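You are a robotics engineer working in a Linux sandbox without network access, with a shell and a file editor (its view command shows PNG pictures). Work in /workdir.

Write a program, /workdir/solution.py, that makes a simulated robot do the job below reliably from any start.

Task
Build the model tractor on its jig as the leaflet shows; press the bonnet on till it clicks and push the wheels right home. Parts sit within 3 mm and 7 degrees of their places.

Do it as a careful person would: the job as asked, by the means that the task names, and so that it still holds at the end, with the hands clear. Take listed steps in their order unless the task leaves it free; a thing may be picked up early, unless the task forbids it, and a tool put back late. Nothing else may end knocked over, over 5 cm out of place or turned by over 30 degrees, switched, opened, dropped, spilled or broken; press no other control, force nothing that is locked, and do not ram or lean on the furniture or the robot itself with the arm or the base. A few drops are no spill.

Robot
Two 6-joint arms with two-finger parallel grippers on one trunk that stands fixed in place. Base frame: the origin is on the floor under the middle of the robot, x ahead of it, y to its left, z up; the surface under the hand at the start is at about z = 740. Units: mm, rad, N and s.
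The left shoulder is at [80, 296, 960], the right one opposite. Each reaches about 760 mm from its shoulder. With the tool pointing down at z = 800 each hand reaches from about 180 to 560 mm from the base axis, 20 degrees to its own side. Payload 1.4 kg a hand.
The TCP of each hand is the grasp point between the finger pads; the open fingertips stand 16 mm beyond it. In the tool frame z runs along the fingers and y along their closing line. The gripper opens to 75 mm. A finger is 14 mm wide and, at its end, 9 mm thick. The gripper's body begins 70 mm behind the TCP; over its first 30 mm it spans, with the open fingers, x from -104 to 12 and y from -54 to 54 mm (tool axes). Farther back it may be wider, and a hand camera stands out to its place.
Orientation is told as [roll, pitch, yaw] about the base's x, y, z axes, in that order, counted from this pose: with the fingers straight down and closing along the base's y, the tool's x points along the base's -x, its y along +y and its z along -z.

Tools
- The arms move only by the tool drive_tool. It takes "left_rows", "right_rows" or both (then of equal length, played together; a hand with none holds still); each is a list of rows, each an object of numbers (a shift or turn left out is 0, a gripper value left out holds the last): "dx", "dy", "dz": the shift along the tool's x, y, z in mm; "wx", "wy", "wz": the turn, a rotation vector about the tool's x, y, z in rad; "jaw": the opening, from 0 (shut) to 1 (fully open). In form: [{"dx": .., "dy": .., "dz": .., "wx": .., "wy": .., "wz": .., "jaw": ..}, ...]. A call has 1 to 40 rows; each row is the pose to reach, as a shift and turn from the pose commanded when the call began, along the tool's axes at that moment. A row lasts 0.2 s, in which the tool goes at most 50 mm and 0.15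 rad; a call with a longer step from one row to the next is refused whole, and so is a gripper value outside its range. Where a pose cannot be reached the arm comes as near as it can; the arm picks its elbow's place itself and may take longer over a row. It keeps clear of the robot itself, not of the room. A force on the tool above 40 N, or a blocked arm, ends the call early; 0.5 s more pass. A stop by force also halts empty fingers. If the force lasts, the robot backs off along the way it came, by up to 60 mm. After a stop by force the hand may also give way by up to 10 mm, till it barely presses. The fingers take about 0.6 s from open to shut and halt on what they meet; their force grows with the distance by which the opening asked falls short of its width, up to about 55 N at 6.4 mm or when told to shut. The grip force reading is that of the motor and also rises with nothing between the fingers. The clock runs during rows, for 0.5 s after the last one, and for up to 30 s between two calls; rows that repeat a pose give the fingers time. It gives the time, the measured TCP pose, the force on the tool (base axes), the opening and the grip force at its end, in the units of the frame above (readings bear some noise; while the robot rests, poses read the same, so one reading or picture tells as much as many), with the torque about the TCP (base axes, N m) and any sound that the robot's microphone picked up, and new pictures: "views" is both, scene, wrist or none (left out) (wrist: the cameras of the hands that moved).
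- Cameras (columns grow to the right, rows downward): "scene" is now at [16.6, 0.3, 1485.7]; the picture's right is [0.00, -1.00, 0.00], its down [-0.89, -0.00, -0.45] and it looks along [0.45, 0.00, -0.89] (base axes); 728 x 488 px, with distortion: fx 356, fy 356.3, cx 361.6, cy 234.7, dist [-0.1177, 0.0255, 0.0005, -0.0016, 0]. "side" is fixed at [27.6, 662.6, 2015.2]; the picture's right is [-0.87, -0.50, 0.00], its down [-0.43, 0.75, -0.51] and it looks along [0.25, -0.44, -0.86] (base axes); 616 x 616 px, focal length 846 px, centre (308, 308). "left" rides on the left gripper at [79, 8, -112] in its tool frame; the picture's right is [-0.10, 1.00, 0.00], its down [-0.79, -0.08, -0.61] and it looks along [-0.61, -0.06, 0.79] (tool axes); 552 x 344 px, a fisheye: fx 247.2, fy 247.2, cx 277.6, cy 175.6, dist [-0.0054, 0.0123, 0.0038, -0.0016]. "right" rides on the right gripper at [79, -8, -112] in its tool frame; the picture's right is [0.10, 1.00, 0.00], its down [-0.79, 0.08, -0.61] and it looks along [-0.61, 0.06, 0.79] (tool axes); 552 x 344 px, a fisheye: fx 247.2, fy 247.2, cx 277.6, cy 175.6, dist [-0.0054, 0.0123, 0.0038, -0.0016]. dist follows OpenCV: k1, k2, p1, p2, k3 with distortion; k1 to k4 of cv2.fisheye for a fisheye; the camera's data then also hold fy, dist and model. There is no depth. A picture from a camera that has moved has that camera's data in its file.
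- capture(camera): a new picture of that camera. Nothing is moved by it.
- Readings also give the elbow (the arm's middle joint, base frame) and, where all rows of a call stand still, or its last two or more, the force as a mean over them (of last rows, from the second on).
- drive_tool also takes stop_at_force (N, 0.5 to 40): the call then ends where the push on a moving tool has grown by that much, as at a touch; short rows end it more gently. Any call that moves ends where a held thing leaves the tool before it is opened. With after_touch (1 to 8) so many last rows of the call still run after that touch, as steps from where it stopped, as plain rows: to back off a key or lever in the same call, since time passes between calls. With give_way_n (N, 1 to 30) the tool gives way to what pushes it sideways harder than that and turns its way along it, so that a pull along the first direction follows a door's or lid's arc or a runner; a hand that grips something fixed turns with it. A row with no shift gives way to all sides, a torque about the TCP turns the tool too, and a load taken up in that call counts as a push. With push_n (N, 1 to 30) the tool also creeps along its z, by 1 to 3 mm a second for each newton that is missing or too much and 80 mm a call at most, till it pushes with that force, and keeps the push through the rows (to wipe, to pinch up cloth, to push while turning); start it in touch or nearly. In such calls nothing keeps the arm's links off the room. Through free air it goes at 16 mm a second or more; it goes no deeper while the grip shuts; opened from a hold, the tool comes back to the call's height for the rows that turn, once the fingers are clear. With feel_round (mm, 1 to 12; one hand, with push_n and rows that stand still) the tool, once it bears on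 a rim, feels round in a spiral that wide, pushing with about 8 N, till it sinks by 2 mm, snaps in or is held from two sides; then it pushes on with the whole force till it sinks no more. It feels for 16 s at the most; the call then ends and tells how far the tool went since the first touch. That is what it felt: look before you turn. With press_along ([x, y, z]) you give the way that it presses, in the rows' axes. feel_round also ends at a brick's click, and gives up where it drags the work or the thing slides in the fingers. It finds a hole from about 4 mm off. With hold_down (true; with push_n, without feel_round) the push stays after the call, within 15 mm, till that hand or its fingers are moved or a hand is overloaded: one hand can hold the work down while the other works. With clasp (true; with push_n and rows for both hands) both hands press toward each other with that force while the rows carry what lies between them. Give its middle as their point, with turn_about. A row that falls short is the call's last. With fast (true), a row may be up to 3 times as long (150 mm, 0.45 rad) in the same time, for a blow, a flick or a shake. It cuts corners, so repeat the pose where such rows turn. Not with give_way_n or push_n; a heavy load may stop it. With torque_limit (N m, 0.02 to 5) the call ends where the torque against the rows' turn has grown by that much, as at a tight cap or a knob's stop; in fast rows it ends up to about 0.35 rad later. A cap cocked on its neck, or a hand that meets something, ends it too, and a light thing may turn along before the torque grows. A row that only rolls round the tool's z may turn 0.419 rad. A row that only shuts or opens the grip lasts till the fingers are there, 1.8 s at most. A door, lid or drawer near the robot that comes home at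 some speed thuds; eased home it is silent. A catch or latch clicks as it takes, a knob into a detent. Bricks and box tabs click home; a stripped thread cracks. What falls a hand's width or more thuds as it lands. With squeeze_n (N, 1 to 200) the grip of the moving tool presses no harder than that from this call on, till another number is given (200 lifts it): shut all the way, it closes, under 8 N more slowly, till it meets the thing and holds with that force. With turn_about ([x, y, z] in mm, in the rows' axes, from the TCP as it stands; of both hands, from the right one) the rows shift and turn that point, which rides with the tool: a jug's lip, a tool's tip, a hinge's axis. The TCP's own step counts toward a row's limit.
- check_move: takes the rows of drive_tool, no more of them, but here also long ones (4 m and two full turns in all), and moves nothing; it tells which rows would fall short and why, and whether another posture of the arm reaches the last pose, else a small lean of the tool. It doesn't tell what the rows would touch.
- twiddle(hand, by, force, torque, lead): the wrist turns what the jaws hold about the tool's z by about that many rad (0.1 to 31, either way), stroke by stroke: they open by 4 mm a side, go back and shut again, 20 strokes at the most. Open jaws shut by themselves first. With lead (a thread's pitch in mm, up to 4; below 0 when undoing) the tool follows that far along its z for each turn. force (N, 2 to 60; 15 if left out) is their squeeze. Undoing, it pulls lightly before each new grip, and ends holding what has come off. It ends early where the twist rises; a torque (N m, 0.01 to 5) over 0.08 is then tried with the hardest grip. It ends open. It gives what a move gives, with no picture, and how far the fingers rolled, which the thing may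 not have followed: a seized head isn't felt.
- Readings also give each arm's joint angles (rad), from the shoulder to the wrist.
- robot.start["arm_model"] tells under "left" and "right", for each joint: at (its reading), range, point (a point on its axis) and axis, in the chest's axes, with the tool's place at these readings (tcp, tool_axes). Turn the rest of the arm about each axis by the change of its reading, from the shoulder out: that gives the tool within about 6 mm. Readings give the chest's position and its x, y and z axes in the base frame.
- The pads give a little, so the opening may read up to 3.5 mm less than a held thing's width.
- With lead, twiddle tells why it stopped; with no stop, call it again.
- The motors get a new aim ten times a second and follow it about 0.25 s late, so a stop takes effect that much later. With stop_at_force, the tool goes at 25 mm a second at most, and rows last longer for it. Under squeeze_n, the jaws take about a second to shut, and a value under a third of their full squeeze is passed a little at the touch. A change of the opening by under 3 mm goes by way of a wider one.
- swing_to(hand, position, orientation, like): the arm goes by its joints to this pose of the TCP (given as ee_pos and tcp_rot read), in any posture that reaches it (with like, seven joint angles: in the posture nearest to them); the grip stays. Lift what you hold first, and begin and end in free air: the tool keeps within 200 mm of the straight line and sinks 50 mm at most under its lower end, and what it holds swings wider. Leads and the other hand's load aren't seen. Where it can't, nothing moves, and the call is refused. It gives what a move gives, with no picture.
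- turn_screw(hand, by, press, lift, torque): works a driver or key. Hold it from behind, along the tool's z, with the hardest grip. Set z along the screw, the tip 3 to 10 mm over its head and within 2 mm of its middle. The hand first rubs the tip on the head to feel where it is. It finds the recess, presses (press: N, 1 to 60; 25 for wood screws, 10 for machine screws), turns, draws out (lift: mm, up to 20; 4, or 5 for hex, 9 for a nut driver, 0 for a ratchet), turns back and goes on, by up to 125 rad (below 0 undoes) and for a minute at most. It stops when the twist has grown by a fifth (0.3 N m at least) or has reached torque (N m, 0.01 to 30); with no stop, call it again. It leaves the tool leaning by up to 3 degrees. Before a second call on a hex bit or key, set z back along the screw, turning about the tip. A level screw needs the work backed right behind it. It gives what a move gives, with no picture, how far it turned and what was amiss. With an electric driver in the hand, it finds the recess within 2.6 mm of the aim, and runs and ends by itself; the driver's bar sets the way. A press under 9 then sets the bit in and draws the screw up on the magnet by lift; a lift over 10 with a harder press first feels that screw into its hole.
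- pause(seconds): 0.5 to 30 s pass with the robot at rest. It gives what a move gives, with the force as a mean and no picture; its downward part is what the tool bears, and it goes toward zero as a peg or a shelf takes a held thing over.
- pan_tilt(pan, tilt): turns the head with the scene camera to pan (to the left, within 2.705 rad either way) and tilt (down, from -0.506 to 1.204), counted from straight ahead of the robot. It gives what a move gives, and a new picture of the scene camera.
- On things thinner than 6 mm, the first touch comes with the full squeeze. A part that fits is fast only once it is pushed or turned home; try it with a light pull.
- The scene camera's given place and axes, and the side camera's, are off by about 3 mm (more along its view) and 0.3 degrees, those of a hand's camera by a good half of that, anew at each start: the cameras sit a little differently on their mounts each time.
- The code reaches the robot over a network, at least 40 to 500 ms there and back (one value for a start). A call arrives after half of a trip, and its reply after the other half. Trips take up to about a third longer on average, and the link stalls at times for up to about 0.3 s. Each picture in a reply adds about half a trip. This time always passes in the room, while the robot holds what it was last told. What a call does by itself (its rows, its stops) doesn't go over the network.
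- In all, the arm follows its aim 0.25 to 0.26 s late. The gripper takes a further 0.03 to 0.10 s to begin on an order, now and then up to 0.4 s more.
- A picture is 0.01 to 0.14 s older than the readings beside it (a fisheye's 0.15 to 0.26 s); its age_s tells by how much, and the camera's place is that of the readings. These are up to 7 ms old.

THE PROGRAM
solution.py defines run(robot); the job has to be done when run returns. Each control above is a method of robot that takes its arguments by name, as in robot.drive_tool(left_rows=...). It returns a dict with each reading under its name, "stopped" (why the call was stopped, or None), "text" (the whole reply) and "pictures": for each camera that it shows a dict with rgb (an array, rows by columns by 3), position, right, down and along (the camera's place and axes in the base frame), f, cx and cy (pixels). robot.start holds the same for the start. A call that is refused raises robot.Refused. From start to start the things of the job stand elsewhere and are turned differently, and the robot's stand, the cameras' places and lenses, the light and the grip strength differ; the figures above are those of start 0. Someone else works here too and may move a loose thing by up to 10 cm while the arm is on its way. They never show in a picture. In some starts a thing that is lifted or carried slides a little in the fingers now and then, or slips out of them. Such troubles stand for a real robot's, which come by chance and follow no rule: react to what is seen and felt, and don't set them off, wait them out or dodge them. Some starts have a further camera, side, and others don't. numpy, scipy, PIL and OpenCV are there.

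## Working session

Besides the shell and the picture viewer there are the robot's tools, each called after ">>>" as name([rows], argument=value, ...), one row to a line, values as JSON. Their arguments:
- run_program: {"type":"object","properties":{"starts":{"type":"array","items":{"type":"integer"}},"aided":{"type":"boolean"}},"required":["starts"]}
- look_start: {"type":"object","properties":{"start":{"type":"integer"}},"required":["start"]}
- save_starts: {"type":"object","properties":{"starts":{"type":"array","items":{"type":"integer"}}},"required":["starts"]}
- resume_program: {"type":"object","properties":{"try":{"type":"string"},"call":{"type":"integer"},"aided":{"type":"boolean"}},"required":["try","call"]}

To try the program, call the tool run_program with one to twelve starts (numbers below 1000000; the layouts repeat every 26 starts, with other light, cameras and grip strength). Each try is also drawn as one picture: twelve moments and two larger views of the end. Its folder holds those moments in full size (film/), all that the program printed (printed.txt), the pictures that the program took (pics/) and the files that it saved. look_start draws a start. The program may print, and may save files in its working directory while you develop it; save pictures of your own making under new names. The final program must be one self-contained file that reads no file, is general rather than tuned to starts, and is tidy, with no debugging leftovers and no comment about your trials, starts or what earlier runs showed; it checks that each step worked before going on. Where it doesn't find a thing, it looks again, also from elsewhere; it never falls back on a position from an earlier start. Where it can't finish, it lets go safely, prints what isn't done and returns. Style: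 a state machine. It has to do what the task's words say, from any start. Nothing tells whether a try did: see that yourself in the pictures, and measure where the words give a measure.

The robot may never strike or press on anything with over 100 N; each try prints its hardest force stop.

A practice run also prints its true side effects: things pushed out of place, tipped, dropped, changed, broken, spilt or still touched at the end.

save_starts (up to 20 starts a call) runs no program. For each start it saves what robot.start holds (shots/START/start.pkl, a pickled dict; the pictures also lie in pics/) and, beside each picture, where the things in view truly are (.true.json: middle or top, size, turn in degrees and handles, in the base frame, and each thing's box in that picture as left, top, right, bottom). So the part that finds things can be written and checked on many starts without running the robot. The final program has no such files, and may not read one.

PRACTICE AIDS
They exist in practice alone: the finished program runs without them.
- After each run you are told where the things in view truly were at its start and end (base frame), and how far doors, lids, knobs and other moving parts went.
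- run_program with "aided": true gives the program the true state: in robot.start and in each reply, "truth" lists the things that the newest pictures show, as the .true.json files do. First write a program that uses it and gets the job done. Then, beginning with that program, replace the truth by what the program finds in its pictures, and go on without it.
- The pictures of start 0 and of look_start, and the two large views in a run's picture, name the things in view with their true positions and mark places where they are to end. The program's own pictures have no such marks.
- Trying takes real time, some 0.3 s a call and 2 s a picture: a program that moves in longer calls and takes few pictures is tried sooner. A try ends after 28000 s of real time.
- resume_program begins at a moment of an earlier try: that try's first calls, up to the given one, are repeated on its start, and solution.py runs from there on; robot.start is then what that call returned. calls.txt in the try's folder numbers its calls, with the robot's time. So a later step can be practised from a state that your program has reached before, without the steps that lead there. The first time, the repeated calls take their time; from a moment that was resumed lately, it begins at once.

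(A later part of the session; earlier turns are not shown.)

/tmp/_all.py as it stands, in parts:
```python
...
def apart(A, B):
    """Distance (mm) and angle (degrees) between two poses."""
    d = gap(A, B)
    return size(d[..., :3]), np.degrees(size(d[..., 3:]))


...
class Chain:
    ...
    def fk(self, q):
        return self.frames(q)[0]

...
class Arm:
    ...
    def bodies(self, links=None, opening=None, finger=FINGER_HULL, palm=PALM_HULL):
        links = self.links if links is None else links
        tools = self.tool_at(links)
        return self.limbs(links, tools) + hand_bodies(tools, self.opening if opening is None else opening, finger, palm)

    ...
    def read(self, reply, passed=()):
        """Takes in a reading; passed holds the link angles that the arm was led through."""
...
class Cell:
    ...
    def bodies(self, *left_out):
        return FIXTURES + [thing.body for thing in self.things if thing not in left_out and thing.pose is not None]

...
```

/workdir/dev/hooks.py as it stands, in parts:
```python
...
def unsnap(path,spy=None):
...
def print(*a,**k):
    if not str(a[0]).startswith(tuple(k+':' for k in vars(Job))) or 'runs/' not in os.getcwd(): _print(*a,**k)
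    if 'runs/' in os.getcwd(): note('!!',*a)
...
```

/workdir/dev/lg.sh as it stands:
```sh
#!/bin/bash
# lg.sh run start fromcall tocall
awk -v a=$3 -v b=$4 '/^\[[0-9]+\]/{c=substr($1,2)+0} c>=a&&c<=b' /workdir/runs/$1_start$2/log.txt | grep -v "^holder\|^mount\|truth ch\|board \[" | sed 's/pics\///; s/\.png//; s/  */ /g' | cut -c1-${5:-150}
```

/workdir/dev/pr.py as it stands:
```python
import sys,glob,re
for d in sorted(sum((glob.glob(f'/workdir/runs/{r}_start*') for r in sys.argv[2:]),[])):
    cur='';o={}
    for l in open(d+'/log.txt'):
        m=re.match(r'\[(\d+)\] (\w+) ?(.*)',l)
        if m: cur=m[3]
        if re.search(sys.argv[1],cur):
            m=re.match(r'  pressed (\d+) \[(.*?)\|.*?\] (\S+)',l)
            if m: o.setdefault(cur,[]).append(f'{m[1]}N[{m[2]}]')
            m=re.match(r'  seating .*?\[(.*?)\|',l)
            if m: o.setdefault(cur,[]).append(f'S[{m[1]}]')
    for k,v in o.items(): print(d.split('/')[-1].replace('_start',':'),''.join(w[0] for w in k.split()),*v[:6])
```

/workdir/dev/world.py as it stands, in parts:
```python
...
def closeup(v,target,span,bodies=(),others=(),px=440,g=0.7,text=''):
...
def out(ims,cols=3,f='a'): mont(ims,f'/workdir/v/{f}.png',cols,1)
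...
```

View /workdir/v/a.png

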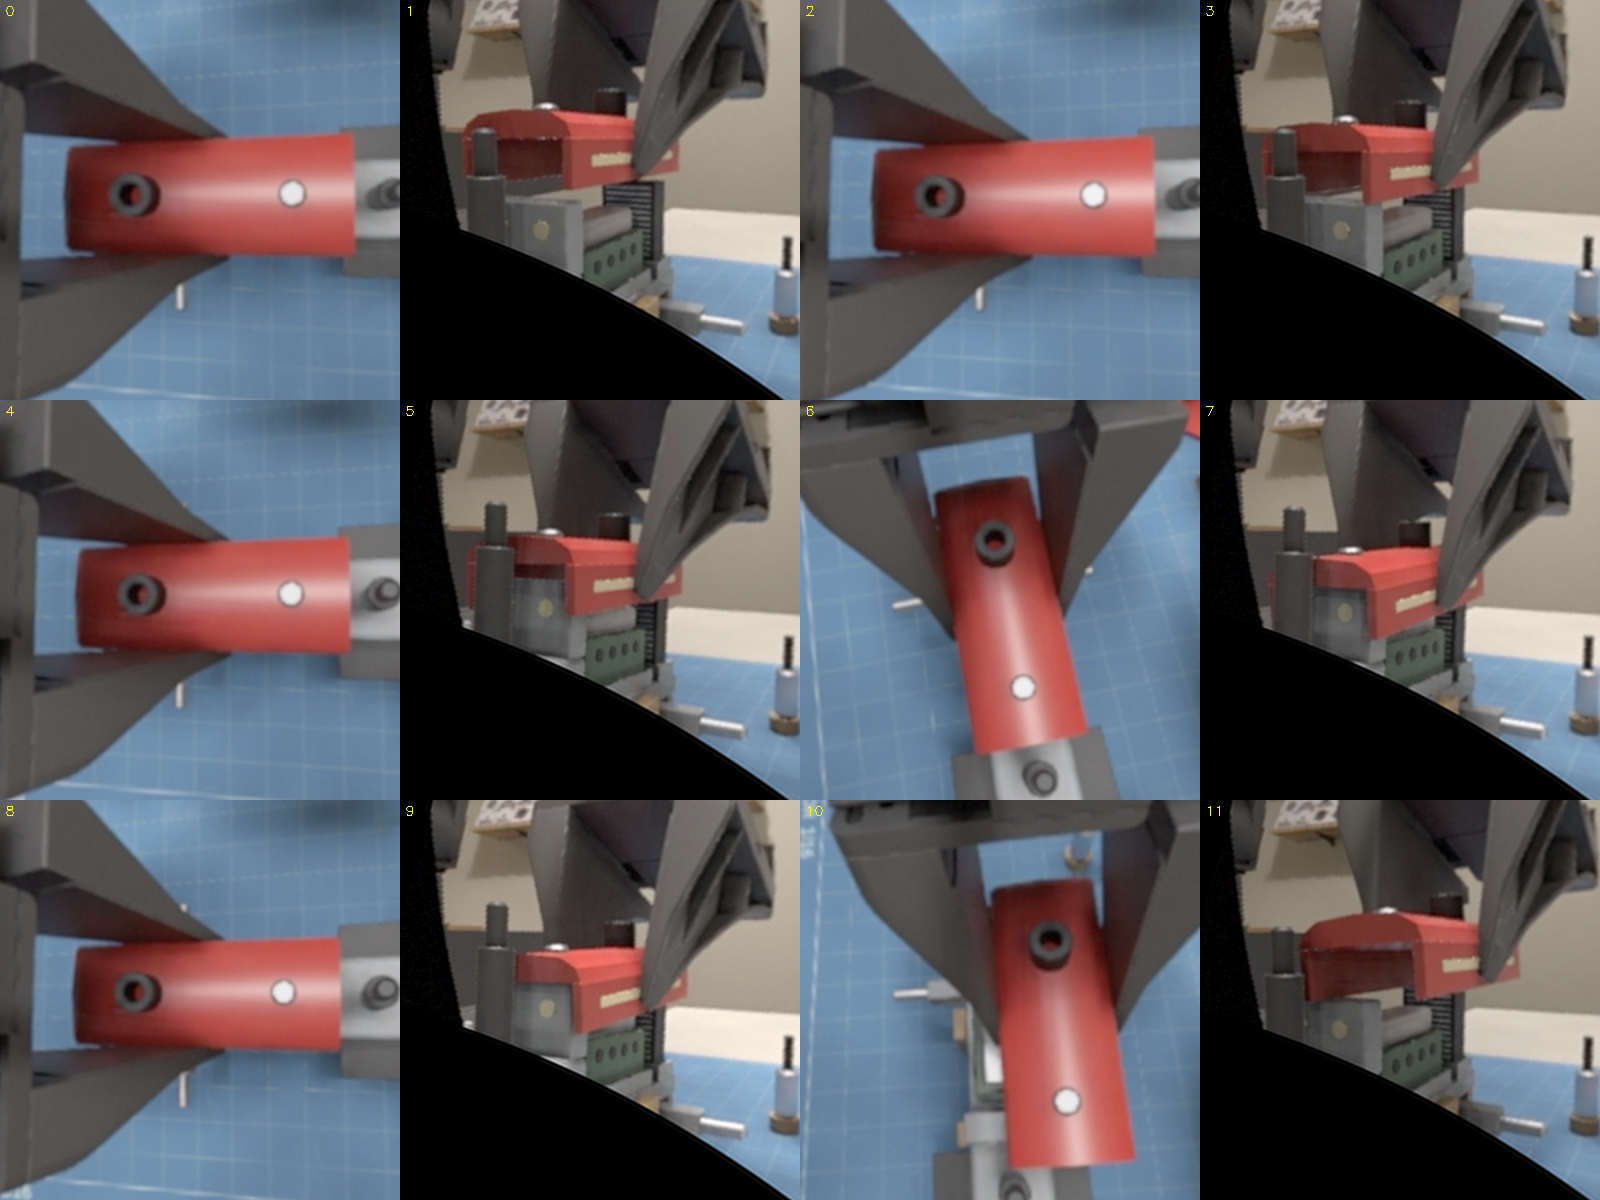

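```bash
cd /workdir; sed -n 1,96p src/45_models.py; bash dev/lg.sh 033 8 87 124 170; python3 dev/pr.py engine 033 032 | cut -c1-200
```

```text
# ----------------------------------------------------------------------------------------------
# Models (mm). The chassis lies in the board frame; each part has its axes as on the tractor.
# ----------------------------------------------------------------------------------------------
TABLE_Z, TABLE_FRONT, SIDE_WALL = -10.0, -174.0, -660.0
MIRROR_Y = np.diag([1.0, -1.0, 1.0, 1.0])

CHASSIS = Shape(
    box(pm(14.9), (10.2, 93.7), (38.4, 45.4), 'grey') + box(pm(14.8), (-75.6, 10.2), (38.4, 63.3), 'grey')
    + box(pm(14.85), (-0.6, 8.7), (63.3, 85.6), 'grey') + box(pm(33.7), pm(4.7, 70.05), (27.6, 37.4), 'grey')
    + pocket(0, 80.9, 12.9, 7.0, 1.5, (45.4, 51.5), 'grey') + pocket(0, 39.8, 12.1, 25.2, 1.5, (45.4, 50.6), 'grey')
    + pocket(0, -56, 7.8, 7.8, 1.6, (63.3, 72.6), 'grey') + box(pm(6.8), (-93.9, -75.6), (39.5, 42.7), 'black')
    + rod(2, (0, -16), 4.7, (63.3, 93.7), 'black', 12) + rod(2, (0, -16), 2.8, (93.7, 105.2), 'black', 12)
    + both_sides(box((14.8, 35.7), pm(11.6, -55), (41.7, 58.4), 'grey')
                 + pocket(28, -55, 2.45, 9.5, 2.2, (58.4, 68.6), 'grey')
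                 + box((14.8, 31.8), (-42.6, -4.1), (41.5, 43.5), 'black')
                 + rod(0, (-55, 49.7), 3.5, (35.7, 60), 'steel', 12)
                 + rod(0, (70, 31.7), 2.4, (33.7, 50.1), 'steel', 12)), 2.5)
JIG = Shape(box(pm(11.9), (94.7, 100.8), (0, 43.8), 'wood') + box(pm(14), (44.1, 58), (0, 38), 'wood')
            + box(pm(14), (-70, -50), (0, 38), 'wood')
            + both_sides(box((15.5, 20.9), (44.1, 58), (0, 43.7), 'wood')
                         + box((15.5, 20.9), (-1.8, 7.9), (0, 43.6), 'wood')
                         + box((8.1, 17.8), (-82.9, -76.6), (0, 47.8), 'wood')), 3)
HOLDERS = {'exhaust': [(55, 160, 0)], 'front wheel': [(135, -135, 24.2), (135, -230, 24.2)],
           'rear wheel': [(-80, -190, 41), (20, -250, 41)]}
FIXTURES = [(JIG, pose()), (Shape(rod(2, (0, 0), 7.7, (0, 7.6), 'wood', 12)), pose(HOLDERS['exhaust'][0]))]
FIXTURES += [(Shape(pocket(0, 0, *half, 4, (0, height), 'wood')), pose((x, y, 0)))
             for half, height, places in (((2.7, 9.8), 8, [(145, 110, 0), (145, 5, 0)]),
                                          ((7.5, 16), 5.5, HOLDERS['front wheel']),
                                          ((12, 27.5), 6, HOLDERS['rear wheel'])) for x, y, _ in places]


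def bonnet_solids():
    roof = [(s * x, z) for x, z in ((18.1, 15.7), (15.4, 19.3), (9, 21.6), (3, 22.3)) for s in (-1, 1)]
    top = [(x, y, z) for x, z in roof for y in (-45.9, 42.3)] + [(x, 46.1, 9.9 + 0.37 * z) for x, z in roof]
    top += [(x, y, 14.7) for x in pm(18.1) for y in (-45.9, 46.1)]
    return ([(np.array(top), 'red')] + both_sides(box((16.4, 18.1), (-45.9, 46.1), (0, 14.7), 'red'))
            + box(pm(16.4), (44.1, 46.1), (4.2, 14.7), 'red') + rod(2, (0, -28.8), 3.2, (21.5, 23.7), 'steel', 12)
            + rod(2, (0, 17.1), 6.4, (21.5, 31.6), 'black', 16) + rod(2, (0, 17.1), 3.3, (30, 31.62), 'hole', 12))


def steering_solids():
    a, b = np.arange(21) * np.pi / 10, (np.arange(6) + 0.5) * np.pi / 3
    r, z = 15.3 + 1.6 * np.cos(b), 9.7 + 1.6 * np.sin(b)
    spoke = box(pm(1.3), (-14.2, -6), (9, 10.4), 'steel')
    return (rod(2, (0, 0), 6.3, (0, 11.75), 'black', 16) + rod(2, (0, 0), 3.3, (-0.02, 11.77), 'hole', 12)
            + loft([np.stack([r * np.cos(t), r * np.sin(t), z], 1) for t in a], 'black')
            + [solid for k in (0, 120, 240) for solid in moved(spoke, spin(EZ, k))])


def mudguard_solids():
    def arc(radius):
        a = np.linspace(-0.7, 0.7, 9)
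        return np.stack([radius * np.sin(a), radius * np.cos(a) - 9], 1)

    roof = [[(x, *p) for x in (-1.8, 16.6) for p in pair] for pair in zip(arc(47.3), arc(49.55))]
    return (box(pm(1.85), pm(8.85), (0, 10.4), 'red') + loft(roof, 'red')
            + prism(0, [(-11.9, 10.4), (11.9, 10.4), *arc(48.5)], pm(1.75), 'red'))


def wheel_solids(radius, half, rim, boss, boss_half, bore):
    return (rod(0, (0, 0), radius, pm(half), 'black', 28) + rod(0, (0, 0), rim, pm(half + 0.2), 'cream', 24)
            + rod(0, (0, 0), boss, pm(boss_half), 'cream', 12) + rod(0, (0, 0), bore, pm(boss_half + 0.02), 'hole', 12))


SHAPES = {
    'chassis': CHASSIS,
    'radiator': Shape(box(pm(11.9), pm(5.85), (0, 39.4), 'black') + box(pm(10.4), pm(5.87), (7, 38), 'grille')),
    'engine': Shape(box(pm(10.9), pm(23.8), (0, 21.2), 'green') + box(pm(6.7), pm(21), (21.2, 30.2), 'steel')
                    + [solid for y in (-15, -5, 5, 15) for solid in rod(0, (y, 15), 2, pm(10.92), 'black', 8)]),
    'bonnet': Shape(bonnet_solids(), 2),
    'exhaust': Shape(rod(2, (0, 0), 2.75, (0, 9.7), 'black', 12) + rod(2, (0, 0), 5.8, (9.7, 33.4), 'steel', 16)
                     + rod(2, (0, 0), 2.35, (33.4, 51.7), 'black', 12), 1.2),
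    'seat': Shape(box(pm(6.85), pm(6.85), (0, 15.3), 'black') + box(pm(13.55), (-12.3, 11.7), (15.3, 18.3), 'yellow')
                  + prism(0, [(-13.7, 18.3), (-9.4, 18.3), (-14.5, 36.5), (-9.4, 36.7)], pm(13.3), 'yellow')),
    'steering wheel': Shape(steering_solids()),
    'mudguard': Shape(mudguard_solids()),
    'front wheel': Shape(wheel_solids(23.5, 5.75, 15.3, 7.3, 6.45, 3.1)),
    'rear wheel': Shape(wheel_solids(41.35, 10.05, 26.7, 7.5, 10.9, 4.1), 2.5),
}

FINGER_SOLIDS = loft([[(x, y, z) for x in (back, 5.9) for y in (inner, outer)] for z, back, inner, outer in (
    (14.5, -5.4, -0.1, 2.4), (2.4, -17, 0, 4.25), (-17.6, -34.2, 1.1, 8.9), (-34.6, -50, 2.2, 16.7),
    (-55.6, -76, 4.1, 24.5), (-64, -76, 4.1, 24.5))], 'robot')
PALM_SOLIDS = (box((-104, 8), pm(42), (-100, -63), 'robot') + rod(2, (-44, 0), 30, (-200, -100), 'robot', 8)
               + box((-102, -70), pm(30), (-114, -100), 'robot'))
FINGER = Shape(FINGER_SOLIDS + box((-102, -76), (4, 25), (-64, -54), 'robot'), 2.5)
PALM = Shape(PALM_SOLIDS)
FINGER_HULL = Shape([(np.vstack([FINGER.corners, box(pm(7), (0, 9), (-20, 16), '')[0][0]]), 'robot')])
PALM_HULL = Shape(PALM_SOLIDS + box((-10, 80), pm(13), (-127, -115), 'robot')
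                  + moved(box(pm(12), pm(21), (-23, 1), 'robot'), spin(EY, -37.7, (79, 0, -112))))
LIMB = Shape([(46 * unit(box(pm(1), pm(1), pm(1), '')[0][0].tolist() + [*np.eye(3), *-np.eye(3)]), 'robot')])


def finger_poses(tool, opening):
    finger = pose(np.multiply.outer(opening, EY / 2))
    return [tool @ finger, tool @ MIRROR_Y @ finger]
[87] take engine
 refit (-0.3 -0.0 0.1|0.2 0.2 0.0) 0.62 112 114_right
 reach [-1.7 -1.2 -2.6] [-0.1 0.6 0.3]
 reach [-0.2 0.5 -1.2] [ 0. -0.1 -0.1]
 width 20.7 of 21.8 (-1.0 -0.7 -1.1|-0.1 -0.0 0.1)
 grip (0.1 -1.3 0.3|0.7 0.0 0.0) [58.5 59.4 29.1 58.5] 97 123_right
 plan 0.1 insert/right
[98] insert engine
 grip (-0.3 0.2 0.6|-0.8 -0.2 -0.2) [59.8 59.5 60.2 59.6] 178 130_left
[104] enter engine
 hover [0.6 -0.7 12.4|0.4 0.0 -0.0] 0.50 bias [ 0.6 -0.8 2.5] [ 0.2 0.1 -0.1] base 0.64 (0.2 0.4 0.1|-0.0 -0.0 0.2) 2
 peck [ 0. 0. -0.] -4.1 [-0.4 0.2 -0. ] [-0.4 0.2 0.8|-0.0 -0.3 -0.2] 0.48 0.62 139_left
[112] push_home engine
 pressed 5 [-0.6 0.3 0.9|0.4 -0.0 0.4] 0.49 [-4.4, -2.8, 5.8] base (0.2 0.3 0.1|-0.0 -0.0 0.2) 143_left
 pressed 8 [-0.3 0.1 0.8|-0.0 0.1 0.3] 0.51 [-3.4, -3.2, 8.8] base (0.3 0.2 0.1|-0.0 -0.0 0.1) 148_left
 pressed 11 [0.1 -0.1 0.7|0.1 -0.0 0.1] 0.52 [0.7, 2.6, 12.7] base (0.3 0.2 0.1|-0.0 -0.0 0.1) 152_left
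[124] release engine
 leaves 26.0 0.0 [12. 12.6 12.6 12.9 15. 17.5 19. 20.2]
 seating engine [0.3 -0.5 1.2|-0.3 0.1 -0.7] 0.56 156 159_left
032:10 e 5N[-0.1 0.8 0.8] S[0.8 1.1 0.8]
032:18 e 5N[-0.2 0.1 0.6] S[-0.5 0.0 0.3]
032:19 e 5N[-0.1 0.6 1.2] 8N[-0.2 0.5 1.2] 11N[-0.1 0.5 1.2] S[0.4 0.4 1.7]
032:23 e 5N[0.3 0.2 1.3] 8N[-0.0 0.6 1.2] 11N[-0.3 0.5 1.2] S[0.6 1.0 1.3]
032:24 e 5N[-0.1 0.3 1.2] 8N[0.1 -0.0 1.0] 11N[0.4 -0.2 1.2] S[0.2 -0.3 1.3]
032:25 e 5N[-0.3 0.3 0.9] 8N[-0.3 0.3 0.9] 11N[-0.4 0.4 0.8] S[0.5 0.7 0.8]
032:3 e 5N[1.3 -0.2 0.7] S[0.2 0.4 0.5]
032:6 e 5N[-0.5 0.7 0.9] 8N[-0.2 0.6 0.8] 11N[-0.4 0.5 0.8] S[0.5 0.6 0.9]
033:11 e 5N[0.2 -0.0 1.9] 8N[0.2 -0.1 2.1] 11N[0.2 -0.0 2.1] S[-0.9 0.4 1.3]
033:12 e 5N[-0.3 0.2 1.2] 8N[-0.1 0.2 1.2] 11N[-0.3 0.3 1.4] S[0.1 0.6 1.6]
033:13 e 5N[0.3 -0.1 0.8] 8N[0.0 -0.0 0.8] 11N[0.7 -0.1 0.9] S[0.2 -0.1 0.7]
033:14 e 5N[-0.5 -0.2 0.9] 8N[-0.5 -0.2 0.8] 11N[-0.5 -0.2 0.8] S[-0.3 0.3 1.3]
033:25 e 5N[0.1 0.4 -0.5] S[0.5 0.5 0.2]
033:4 e 5N[-0.2 -0.3 1.2] 8N[-0.1 -0.1 1.1] 11N[-0.0 -0.1 1.0] S[0.2 -0.2 0.8]
033:5 e 5N[-0.2 -0.1 0.9] 8N[-0.2 -0.2 0.9] 11N[-0.2 -0.2 0.9] S[-0.3 -0.2 0.9]
033:7 e 5N[-0.0 0.3 1.7] 8N[0.0 -0.0 1.3] 11N[0.0 -0.2 1.4] S[0.6 -0.2 0.9]
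033:8 e 5N[-0.6 0.3 0.9] 8N[-0.3 0.1 0.8] 11N[0.1 -0.1 0.7] S[0.3 -0.5 1.2]
033:9 e 5N[0.1 0.0 0.7] S[0.3 0.5 1.2]
```

```bash
cd /workdir; grep -n -B8 -A28 "pressed 22" runs/032_start6/log.txt | cut -c1-170; bash dev/lg.sh 033 7 170 225 170; bash dev/lg.sh 033 11 150 180 170
```

```text
85-  peck [ 0.1 -0.  -0. ] -0.5 [-0.4  0.8  0. ] [-0.3 0.8 13.5|-0.1 -0.2 -0.2] 0.66 0.60 pics/228_right.png
86-  leaning 0.37 0.66 (-7.7 0.5 3.8|-0.0 10.7 -0.0)
87-  wiggle -6.9 [ 0.6  1.6 -0.1] 0.65 0.66 (-7.7 0.5 3.8|-0.0 10.7 -0.0)
88-[200] push_home bonnet
89-  leaning 0.37 0.65 (-8.8 0.3 4.3|-0.1 11.3 -0.1)
90-  pressed 14 [0.7 0.4 1.6|-1.1 -12.0 1.1] 0.63 [-1.4, 5.3, 15.6] base (-8.8 0.3 4.3|-0.1 11.3 -0.1) pics/237_right.png
91-   >> 206 heard: snap
92-  leaning 0.36 0.62 (-3.5 0.1 4.8|-0.2 3.9 -0.2)
93:  pressed 22 [-0.3 0.6 0.4|-0.2 -3.8 0.8] 0.64 [5.7, 0.1, 27.3] base (-3.5 0.1 4.8|-0.2 3.9 -0.2) pics/241_right.png
94-[208] release bonnet
95-  leaves 26.0 0.0 [12.5 12.5 12.5 12.9 15.5 19.4 22.  22. ]
96-  leaning 0.30 0.47 (-10.2 0.0 4.7|-0.1 12.4 0.2)
97-  seating bonnet [6.3 2.1 7.5|0.1 -0.8 1.3] 0.48 309 pics/248_right.png
98-[215] check bonnet
99-  leaning 0.38 0.61 (-8.3 0.2 3.6|-0.0 11.5 0.7)
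100-  seating bonnet [0.2 -0.2 0.1|-0.0 0.1 0.7] 0.76 389 pics/255_left.png
101-[221] tick_off bonnet
102-   truth chassis [475.0, 101.0, 819.0] -89.0 12
103-[221] choose exhaust
104-  board [ 0.3 -0.1] 0.06
105-[226] examine exhaust
106-  identify exhaust exhaust q0.35 e0.63 (55.3 159.9 0.1|-0.1 -0.2 -0.2)
107-  identify mudguard mudguard q0.93 e0.75 (123.7 87.2 1.8|74.0 -66.6 73.3)
108-  plan 0.0 take/left insert/left
109-[232] take exhaust
110-  refit (0.0 0.1 0.0|0.0 0.1 -0.0) 0.65 62 pics/269_left.png
111-  reach [ 0.2 -1.4 -1.6] [0.1 0.1 0.4]
112-  reach [-1.1  0.2 -0.8] [-0.2  0.1 -0.3]
113-  width 10.4 of 11.6 (-0.6 0.9 -0.5|-0.5 -0.2 0.0)
114-  grip (-0.0 0.5 0.3|1.1 0.3 -0.0) [55.9 39.2 39.9 55.9] 66 pics/278_left.png
115-  plan 0.0 insert/left
116-[243] insert exhaust
117-  grip (0.1 -0.1 -0.1|-0.4 -0.1 -0.0) [63.4 63.3 62.9 63. ] 117 pics/286_right.png
118-[251] enter exhaust
119-  hover [3.8 1.0 13.3|0.2 0.6 0.1] 0.55 bias [ 1.   0.9 -1. ] [0.1 0.4 0.3] base 0.70 (-8.3 0.2 3.6|-0.0 11.5 0.7) 2
120-  peck [0. 0. 0.] 0.6 [-2.   0.3  0.4] [0.1 0.3 10.4|0.2 0.2 0.0] 0.54 0.70 pics/295_right.png
121-  peck [0. 0. 0.] 0.5 [-0.8  0.2  0.2] [1.3 0.2 10.1|0.1 0.2 0.1] 0.55 0.69 pics/299_right.png
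[170] insert bonnet
 grip (-0.0 -0.4 -0.2|-0.4 0.1 -0.0) [66.5 66.2 66.5 66.4] 298 206_right
[176] enter bonnet
 hover [-0.4 -3.8 20.9|-0.0 -0.3 0.1] 0.67 bias [-0.4 -3.9 1.9] [-0.1 -0.4 0.1] base 0.60 (0.4 -0.3 0.1|0.0 0.0 -0.0) 2
 peck [-0. 0. 0.] -2.2 [ 0.4 -0.6 -0. ] [0.4 -0.6 11.8|-0.1 -0.3 -0.0] 0.62 0.60 214_right
 leaning 0.38 0.39 (2.4 -0.7 0.7|-0.2 -2.0 0.2)
 wiggle -7.7 [ 0.2 3. -0. ] 0.65 0.38 (0.2 -0.9 -0.1|-0.1 -0.1 -0.3)
[188] push_home bonnet
 >> 190 heard: snap
 pressed 14 [-0.1 0.8 -0.5|0.3 0.1 0.5] 0.66 [-2.2, 2.4, 17.5] base (0.3 0.6 0.1|-0.1 0.0 -0.1) 223_right
[192] release bonnet
 >> 193 heard: pop
 leaves 26.0 0.0 [12.7 12.7 12.7 12.7 13.9 17.2 20.7 22. ]
 seating bonnet [0.2 -0.3 0.7|0.2 0.6 0.3] 0.68 345 229_right
[198] tick_off bonnet
[198] choose exhaust
[198] grip_again bonnet
!! the bonnet is not right home
 refit (0.1 0.1 0.2|-0.1 -0.5 0.3) 0.72 182 235_left
 reach [-2.8 0.8 -3.2] [0.3 0.4 0.1]
 reach [ 0.6 0.3 -0.4] [0.1 0.1 0.1]
 width 36.0 of 36.2 (-1.5 0.6 -0.1|-0.3 -0.3 -0.1)
[208] push_home bonnet
 >> 210 heard: snap
 pressed 14 [-0.0 -1.5 -0.5|-0.4 -0.1 -0.2] 0.64 [-5.2, 3.4, 14.8] base (-0.2 0.6 0.1|-0.0 0.0 -0.1) 243_left
[211] release bonnet
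 leaves 26.0 0.0 [12.6 12.6 12.6 12.7 13.7 16.3 19.8 22. ]
 seating bonnet [0.2 0.2 0.1|0.2 -0.4 -0.0] 0.74 183 249_left
[216] tick_off bonnet
[216] choose exhaust
[219] examine exhaust
 identify exhaust exhaust q0.38 e0.64 (55.1 160.1 0.1|0.1 -0.2 -0.1)
 identify mudguard mudguard q0.95 e0.79 (125.0 87.7 1.9|-35.5 47.3 56.9)
 plan 0.0 take/right insert/right
[225] take exhaust
 refit (-0.2 -0.0 -0.1|-0.3 0.1 0.0) 0.53 62 264_right
 reach [-0.7 -1.6 -2.6] [-0.6 0.1 -0.2]
 reach [ 0.3 0.3 -1.1] [ 0.2 -0.1 -0.2]
 width 10.2 of 11.6 (-0.6 0.1 -1.0|-0.1 0.1 -0.3)
 grip (0.0 -1.9 0.5|-0.7 -0.1 0.0) [45. 37.2 27.9 45. ] 64 273_right
 plan 0.0 insert/right
[164] push_home bonnet
 leaning 0.25 0.42 (-7.1 0.0 6.1|0.1 19.1 -0.1)
 pressed 14 [-8.4 -3.9 3.2|-0.5 -20.0 1.8] 0.50 [4.7, 2.1, 19.8] base (-7.1 0.0 6.1|0.1 19.1 -0.1) 196_right
!! push_home: the bonnet has missed its slot
[168] recover bonnet
 SHORT row 7: the arm would meet the other arm; short by 6.0 mm and 0.035 rad; no clear posture reaches the last pose
 grip (-0.1 -0.4 -0.6|-0.7 -0.1 0.2) [60.3 60.6 60.3 60.4] 179 200_left
 plan 2.5 insert/left
[177] insert bonnet
 leaning 0.41 0.65 (-11.1 -0.2 4.8|-0.1 13.0 1.0)
 grip (-0.1 -0.4 -0.5|-0.4 0.1 -0.0) [65.7 65.3 65.6 65.7] 289 213_right
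```

```bash
cd /workdir; cat > dev/a3.py <<'E'
exec(open('/workdir/dev/world.py').read())
class U(pickle.Unpickler):
    def persistent_load(self,k): return globals()[k[1]] if k[0]=='class' else None
rows=[]
for f in sorted(glob.glob('/workdir/runs/03[23]_start*/snap_*.pkl')):
    if '033_start8' in f: continue
    job=U(open(f,'rb')).load()[0]
    for a in job.cell.arms: rows.append((*apart(a.command,a.chain.fk(a.q)),f[14:],a.side))
for kind in ('release','other'):
    R=[r for r in rows if ('release' in r[2])==(kind=='release')]
    print(kind,len(R),np.percentile([r[:2] for r in R],(50,90,99),axis=0).T)
    for r in sorted(R,key=lambda r:-r[0]-3*r[1])[:8]: print('  %.0f %.1f'%r[:2],*r[2:])
E
OMP_NUM_THREADS=1 timeout 550 python3 dev/a3.py
```

```text
release 384 [[ 9.4 41.6 82.5]
 [ 1.5  6.  13.8]]
  102 16.9 033_start13/snap_0283_release.pkl right
  98 18.0 032_start6/snap_0208_release.pkl left
  93 16.2 032_start10/snap_0199_release.pkl left
  82 15.1 033_start13/snap_0474_release.pkl right
  84 13.0 032_start24/snap_0372_release.pkl left
  78 12.2 033_start7/snap_0211_release.pkl left
  77 12.4 033_start25/snap_0186_release.pkl left
  78 11.6 032_start18/snap_0174_release.pkl left
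other 4546 [[ 7.4 17.1 26.8]
 [ 1.1  2.1  2.8]]
  81 17.3 033_start11/snap_0168_recover.pkl left
  52 9.9 032_start25/snap_0177_recover.pkl left
  43 8.5 032_start3/snap_0724_recover.pkl left
  38 8.7 032_start3/snap_0885_plan.pkl left
  38 8.7 032_start3/snap_0885_take.pkl left
  36 5.8 033_start25/snap_0333_recover.pkl right
  29 7.0 032_start3/snap_0738_recover.pkl left
  28 4.5 033_start25/snap_0868_finish.pkl right
```

```bash
cd /workdir; bash dev/lg.sh 033 13 90 150 150; bash dev/lg.sh 033 13 320 400 150
```

```text
[92] take engine
 refit (0.1 -0.4 0.7|0.9 -0.2 -0.1) 0.65 114 120_left
 reach [-4.2 1.2 -3. ] [0.1 0.6 0.4]
 reach [1.6 0. 0.4] [ 0. 0.3 -0.2]
 width 20.6 of 21.8 (0.3 0.9 0.5|0.3 -0.3 -0.2)
 grip (-0.6 0.4 3.2|0.9 -0.2 -0.0) [60.6 57.9 26.8 60.6] 88 129_left
 plan 0.3 insert/left
[104] insert engine
 SHORT row 19: the arm would meet the other arm; short by 17.0 mm and 0.035 rad; another posture of the arm reaches t
 grip (0.2 1.1 0.9|-0.3 -0.0 -0.1) [42. 39.8 18.3 41. ] 72 136_left
[110] enter engine
 grip (-0.2 -0.2 0.1|-0.5 0.0 0.0) [34.3 32.4 16.8 31.1] 40 139_left
!! enter: the engine is not in the hand as it should be
[113] recover engine
 grip (-0.6 -2.5 0.3|-0.9 -0.1 0.2) [41.8 37.1 36.6 37. ] 174 149_right
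 finds (-0.1 -0.5 -1.1|-3.7 -1.4 2.9) 0.43 175 2 149_right
 plan 2.8 insert/left
[126] insert engine
 SHORT row 19: the arm would meet the other arm; short by 30.0 mm and 0.07 rad; another posture of the arm reaches th
 grip (0.6 1.4 -1.0|0.6 0.2 -0.2) [43.8 45.1 35.7 46.9] 69 159_left
[130] enter engine
 hover [-0.4 -2.0 12.4|-0.0 -0.4 0.2] 0.43 bias [-0.6 -2.1 2.4] [ 0.2 -0.4 0.1] base 0.58 (-0.2 0.4 0.0|-0.0 0.0 -0.2) 1
 peck [0. 0. 0.] 0.6 [-0.8 0.2 0. ] [-0.8 0.3 5.5|-0.6 0.3 0.3] 0.40 0.60 166_left
 wiggle 0.6 [ 0.3 -1.1 -0. ] 0.37 0.55 (0.1 -0.2 0.1|-0.0 0.0 -0.5)
 peck [ 0.1 -0. -0. ] 0.7 [ 0.3 0.4 -0. ] [0.4 0.4 5.6|-0.4 0.2 0.3] 0.37 0.57 172_left
 wiggle 0.7 [ 0.2 -0.2 -0. ] 0.36 0.57 (0.2 -0.2 0.1|0.0 0.0 -0.5)
 grip (-0.2 -0.7 -1.0|-2.0 -0.1 -0.1) [33.6 34.6 6.5 34.3] 29 179_left
!! enter: the engine is not in the hand as it should be
[148] recover engine
 grip (-0.3 -1.9 -0.1|-1.1 0.0 0.3) [49.9 49.6 49.9 49.4] 167 186_right
 finds (-0.2 -0.2 0.1|-0.4 -0.3 1.6) 0.55 154 2 186_right
 plan 5.3 insert/left
 plan 4.1 put_down/left insert/right
[342] push_home exhaust
 pressed 5 [-3.5 3.4 -5.7|0.4 0.9 -0.2] 0.36 [4.7, -2.8, 1.8] base (0.1 -0.0 0.1|0.1 -0.0 -0.4) 389_right
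!! push_home: the exhaust has missed its slot
[346] recover exhaust
 grip (-2.1 -7.2 6.3|0.9 -0.4 0.0) [32.8 27.7 25. 48.3] 118 396_right
 finds (-0.3 -0.1 0.2|0.2 0.4 0.9) 0.49 119 2 396_right
 plan 0.0 insert/left
[357] insert exhaust
 grip (1.3 -1.0 0.0|-1.1 0.3 0.0) [45.6 46.6 23.5 46. ] 105 407_right
[363] enter exhaust
 hover [0.1 0.7 11.9|0.2 0.4 -0.1] 0.47 bias [ 0.5 0. -2.7] [0.3 0. 0.1] base 0.63 (0.0 0.0 0.0|0.0 0.0 0.0) 2
 peck [-0. 0. 0.] -0.5 [-0.3 -1. 0. ] [-0.3 -0.9 9.1|-0.2 0.7 -0.4] 0.46 0.62 415_right
 wiggle -7.2 [ 0.8 -0.7 0. ] 0.52 0.63 (0.0 0.0 0.0|0.0 0.0 0.0)
[375] push_home exhaust
 pressed 5 [0.0 0.1 -0.1|-0.1 0.7 0.4] 0.54 [2.8, -2.1, 3.7] base (0.0 0.0 0.0|0.0 0.0 0.0) 423_right
[379] release exhaust
 leaves 26.0 0.0 [12.3 12.2 12.2 12.5 14.7 15.9 16. 17.6]
 seating exhaust [0.0 -0.3 0.7|-0.1 -2.5 0.5] 0.49 131 430_right
[385] tick_off exhaust
[385] choose seat
 plan 2.9 take/left insert/left
[390] take seat
 refit (0.4 -0.3 0.4|-0.5 -0.5 0.4) 0.67 115 438_left
!! take: the left hand is at the end of its reach
[393] recover seat
!! recover: the left hand is at the end of its reach
[394] recover seat
[394] choose seat
[397] examine seat
 identify seat seat q0.90 e0.61 (96.4 118.3 0.3|0.7 -0.6 -120.1)
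 plan 4.9 take/left insert/left
 plan 3.8 take/left put_down/left insert/right
```

```bash
cd /workdir; cat > dev/a4.py <<'E'
exec(open('/workdir/dev/world.py').read())
# held part with overlay at the given snapshots RUN:START:SNAP
ims=[]
for a in sys.argv[2:]:
    r,s,n=a.split(':'); job=unsnap(f'/workdir/runs/{r}_start{s}/snap_{n}*.pkl')[0]; c=job.cell; p=job.part
    for v in c.views[-2:]:
        ims+= [closeup(v,p.middle,float(sys.argv[1]),[p.body],c.bodies(),px=400),closeup(v,p.middle,float(sys.argv[1]),[],c.bodies(),px=400)]
out(ims,4)
E
ls runs/033_start{13,12,4}/snap*{enter,release}.pkl | grep -E "snap_0(0[89]|1[0-4])" | tr '\n' ' '; OMP_NUM_THREADS=1 python3 dev/a4.py 75 033:13:0130 033:8:0104 033:8:0124; cat src/50_sight.py
```

```text
runs/033_start12/snap_0085_release.pkl runs/033_start12/snap_0117_enter.pkl runs/033_start12/snap_0137_release.pkl runs/033_start13/snap_0110_enter.pkl runs/033_start13/snap_0130_enter.pkl runs/033_start4/snap_0106_enter.pkl runs/033_start4/snap_0130_release.pkl # ----------------------------------------------------------------------------------------------
# Pictures, and fitting a shape's edges to them. A body is a pair of a shape and its pose.
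# ----------------------------------------------------------------------------------------------
MAT_COLOUR = np.array([85.0, 122.0, 158.0])

# With the white balance set by the mat: the ends and the width of each paint's streak of chroma, and its brightness.
PAINTS = {
    'mat': (-0.245 - 0.135j, -0.30 - 0.165j, 0.015, 35, 180),
    'line': (-0.25 - 0.14j, 0j, 0.015, 120, 300),
    'table': (0.035 + 0.028j, 0.08 + 0.065j, 0.012, 110, 300),
    'floor': (0j, 0.22 + 0.09j, 0.03, 0, 130),
    'wood': (0.1 + 0.07j, 0.3 + 0.2j, 0.03, 18, 200),
    'red': (0.24 + 0.01j, 1.05 + 0.03j, 0.05, 20, 230),
    'yellow': (0.2 + 0.26j, 0.58 + 0.44j, 0.06, 45, 240),
    'green': (-0.04 + 0.085j, -0.19 + 0.01j, 0.03, 16, 130),
    'cream': (-0.02 + 0.03j, 0.16 + 0.16j, 0.03, 55, 240),
    'black': (-0.15 - 0.09j, 0.04 + 0.03j, 0.02, 0, 100),
    'grille': (-0.18 - 0.11j, 0.07 + 0.05j, 0.02, 0, 150),
    'grey': (-0.07 - 0.04j, 0.02 + 0.02j, 0.015, 45, 300),
    'steel': (-0.19 - 0.11j, 0.08 + 0.05j, 0.02, 55, 400),
}
PAINTS['hole'] = PAINTS['robot'] = PAINTS['black']


def likeness(colours, paint):
    """How well colours suit a paint, from 0 to 1."""
    start, end, width, dark, light = PAINTS[paint]
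    level = colours.mean(-1) + 10
    along = (colours @ np.exp(2j * np.pi / 3 * np.arange(3)) / (1.5 * level) - start) * abs(end - start) / (end - start)
    off = np.maximum(np.abs(along - np.clip(along.real, 0, abs(end - start))) - width, 0) / (0.012 + 0.9 / level)
    beyond = np.log(level / np.clip(level, dark + 10, light + 10)) / 0.12
    return np.exp(-0.5 * np.minimum(off ** 2 + beyond ** 2, 50))


def reach_along(bodies, eye, dirs):
    """How far each ray from the eye gets before it meets one of the bodies."""
    reach = np.full(len(dirs), np.inf)
    for shape, T in bodies:
        reach = np.minimum(reach, shape.hits(apply(inv(T), eye), dirs @ T[:3, :3])[0])
    return reach


def in_frame(lens, pts, border):
    """Pixels of points given in camera axes, and whether the picture holds them."""
    uv = lens.project(pts)
    inside = (uv > border).all(-1) & (uv < (lens.width - border, lens.height - border)).all(-1) & (pts[..., 2] > 0)
    return uv, inside & (size(uv - lens.c) < (268 - border if lens.fisheye else 380))


def white_balance(rgb, otherwise):
    mat = rgb[::2, ::2][mat_mask(rgb)[::2, ::2]]
    return MAT_COLOUR / np.median(mat, 0) if len(mat) > 1000 else otherwise


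class View:
    """A picture, the pose of its camera, and the bodies of the robot as they were then."""

    def __init__(self, picture, cam, robot, balance, trust=1.0):
        self.rgb, self.lens, self.cam, self.robot = picture['rgb'], Lens(picture), cam, robot
        self.balance, self.trust, self.eye = balance, trust, cam[:3, 3]

    def pixels(self, pts, border=4):
        return in_frame(self.lens, apply(inv(self.cam), pts), border)

    def sees(self, pts, others):
        d = pts - self.eye
        return self.pixels(pts)[1] & (reach_along([*self.robot, *others], self.eye, unit(d)) > size(d) - 1)

    def colours(self, uv):
        """Balanced colours at a grid of pixels."""
        found = cv2.remap(self.rgb, uv.astype(np.float32), None, cv2.INTER_CUBIC, borderMode=cv2.BORDER_REPLICATE)
        return found * self.balance

    def steps(self, uv, normals, span, sides):
        """Places (px along each normal) and odds of the likeliest steps in colour between the paints of two sides."""
        ts = np.arange(-span - 1.5, span + 1.51, 0.5)
        at, along = uv[:, None] + normals[:, None] * ts[:, None], (normals[:, ::-1] * [0.8, -0.8])[:, None]
        profile = sum(self.colours(at + k * along) for k in (-1, 0, 1)) / 3
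        tone = 14 * np.sqrt(profile + 25)
        slope = size(tone[:, 2:] - tone[:, :-2])
        before, here, after = slope[:, 1:-3], slope[:, 2:-2], slope[:, 3:-1]
        places = ts[3:-3] + 0.25 * (before - after) / np.minimum(before - 2 * here + after, -1e-6)
        odds = np.clip((here - 3.5) / 24, 0, 1) * (here > before) * (here >= after)
        for paints, facing, colours in zip(sides, sides[::-1], (profile[:, :-6], profile[:, 6:])):
            for paint in set(paints) | set(facing) - {''}:
                if paint:
                    mine, beside = paints == paint, (paints == '') & (facing == paint)
                    odds[mine] *= 0.15 + 0.85 * likeness(colours[mine], paint)
                    odds[beside] *= 1 - 0.75 * likeness(colours[beside], paint)
        best = np.argsort(-odds, 1)[:, :4]
        return np.take_along_axis(places, best, 1), np.take_along_axis(odds, best, 1)

    def trace(self, shape, T, others, doubt):
        """For the edges that show: slopes (px) for a nudge of the pose, steps found within doubt (mm), and weights."""
        edges, eye = shape.edges, apply(inv(T), self.eye)
        d = edges.p - eye
        a, b = (edges.n1 * unit(d)).sum(1), (edges.n2 * unit(d)).sum(1)
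        some = np.nonzero((a * b < 0) | (edges.sharp & (np.maximum(a, b) < -0.12)))[0]
        some = some[self.sees(apply(T, edges.p[some]), others)]
        some = some[shape.hits(eye, unit(d[some]))[0] > size(d[some]) - 0.8]
        if len(some) < 4:
            return np.zeros((0, 6)), np.zeros((0, 4)), np.zeros((0, 4)), np.zeros(0)
        pts = apply(T, edges.p[some])
        uv = self.pixels(pts)[0]
        slopes = np.stack([self.pixels(pts + 0.01 * e)[0] - uv for e in np.eye(3)], -1) * 100
        along = np.einsum('nij,nj->ni', slopes, edges.t[some] @ T[:3, :3].T)
        normals = unit(along)[:, ::-1] * [1, -1]
        J = np.einsum('ni,nij->nj', normals, slopes)
        aside = (1.5 * J / (J * J).sum(1, keepdims=True)) @ T[:3, :3]
        sides = [shape.paints_met(eye, d[some] + k * aside) for k in (-1, 1)]
        span = np.clip(np.ceil(doubt * np.median(size(J))), 3, 16)
        weights = np.minimum(size(along) * shape.spacing / 2, 1) * np.where(sides[0] == sides[1], 0.5, 1)
        weights *= np.where((np.array(shape.paints)[edges.solid[some]] == 'steel') & edges.sharp[some], 0.3, 1)
        return np.hstack([J, np.cross(pts - T[:3, 3], J)]), *self.steps(uv, normals, span, sides), weights


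def leeway(shift, degrees):
    """The information that stands for so much doubt about a pose."""
    return np.diag(np.r_[np.broadcast_to(shift, 3), deg(np.broadcast_to(degrees, 3))] ** -2.0)


FAIR_SHARE = 0.35
SCATTER = np.random.default_rng(0).normal(size=(24, 6)) * (np.arange(24) > 0)[:, None]


def fit_edges(shape, guess, views, others, prior):
    """The pose near a guess that suits the views, with its covariance and the share of its edges found."""
    spread = np.linalg.cholesky(np.linalg.inv(prior))
    T, nudges = guess, SCATTER @ spread.T
    wide = 2.5 * (size(spread[:3]).max() + shape.radius * size(spread[3:]).max() / 2)
    for doubt, widths in ((wide, (2.5, 2.0, 1.5, 1.2, 1.0, 1.0)), (0, (1.2, 1.0, 0.8, 0.8))):
        traces = [view.trace(shape, T, others, doubt) for view in views]
        J, places, odds, lengths = map(np.concatenate, zip(*traces))
        weights = np.concatenate([trace[3] * view.trust / (1 + trace[3].sum() / 60) for view, trace in zip(views, traces)])
        squares = (J[:, :, None] * J[:, None]).reshape(-1, 36)
        for width in widths:
            misses = places - (nudges @ J.T)[..., None]
            near = odds * np.exp(-0.5 * np.minimum((misses / width) ** 2, 50))
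            total, off = near.sum(-1), gap(T, guess) - nudges
            share = weights / (total + 0.15) / width ** 2
            H = prior + ((share * total) @ squares).reshape(-1, 6, 6)
            pull = (share * (near * misses).sum(-1)) @ J + off @ prior
            nudges = nudges + 1.3 * np.linalg.solve(H, pull[..., None])[..., 0]
        best = np.argmax(np.log(total + 0.15) @ weights - ((off @ prior) * off).sum(1) / 2)
        T, nudges = nudged(T, nudges[best]), np.zeros((1, 6))
    return SimpleNamespace(pose=T, doubt=np.linalg.inv(H[0]), length=lengths.sum(),
                           share=(total[0] / (total[0] + 0.15)) @ lengths / (lengths.sum() + 1e-9))
```

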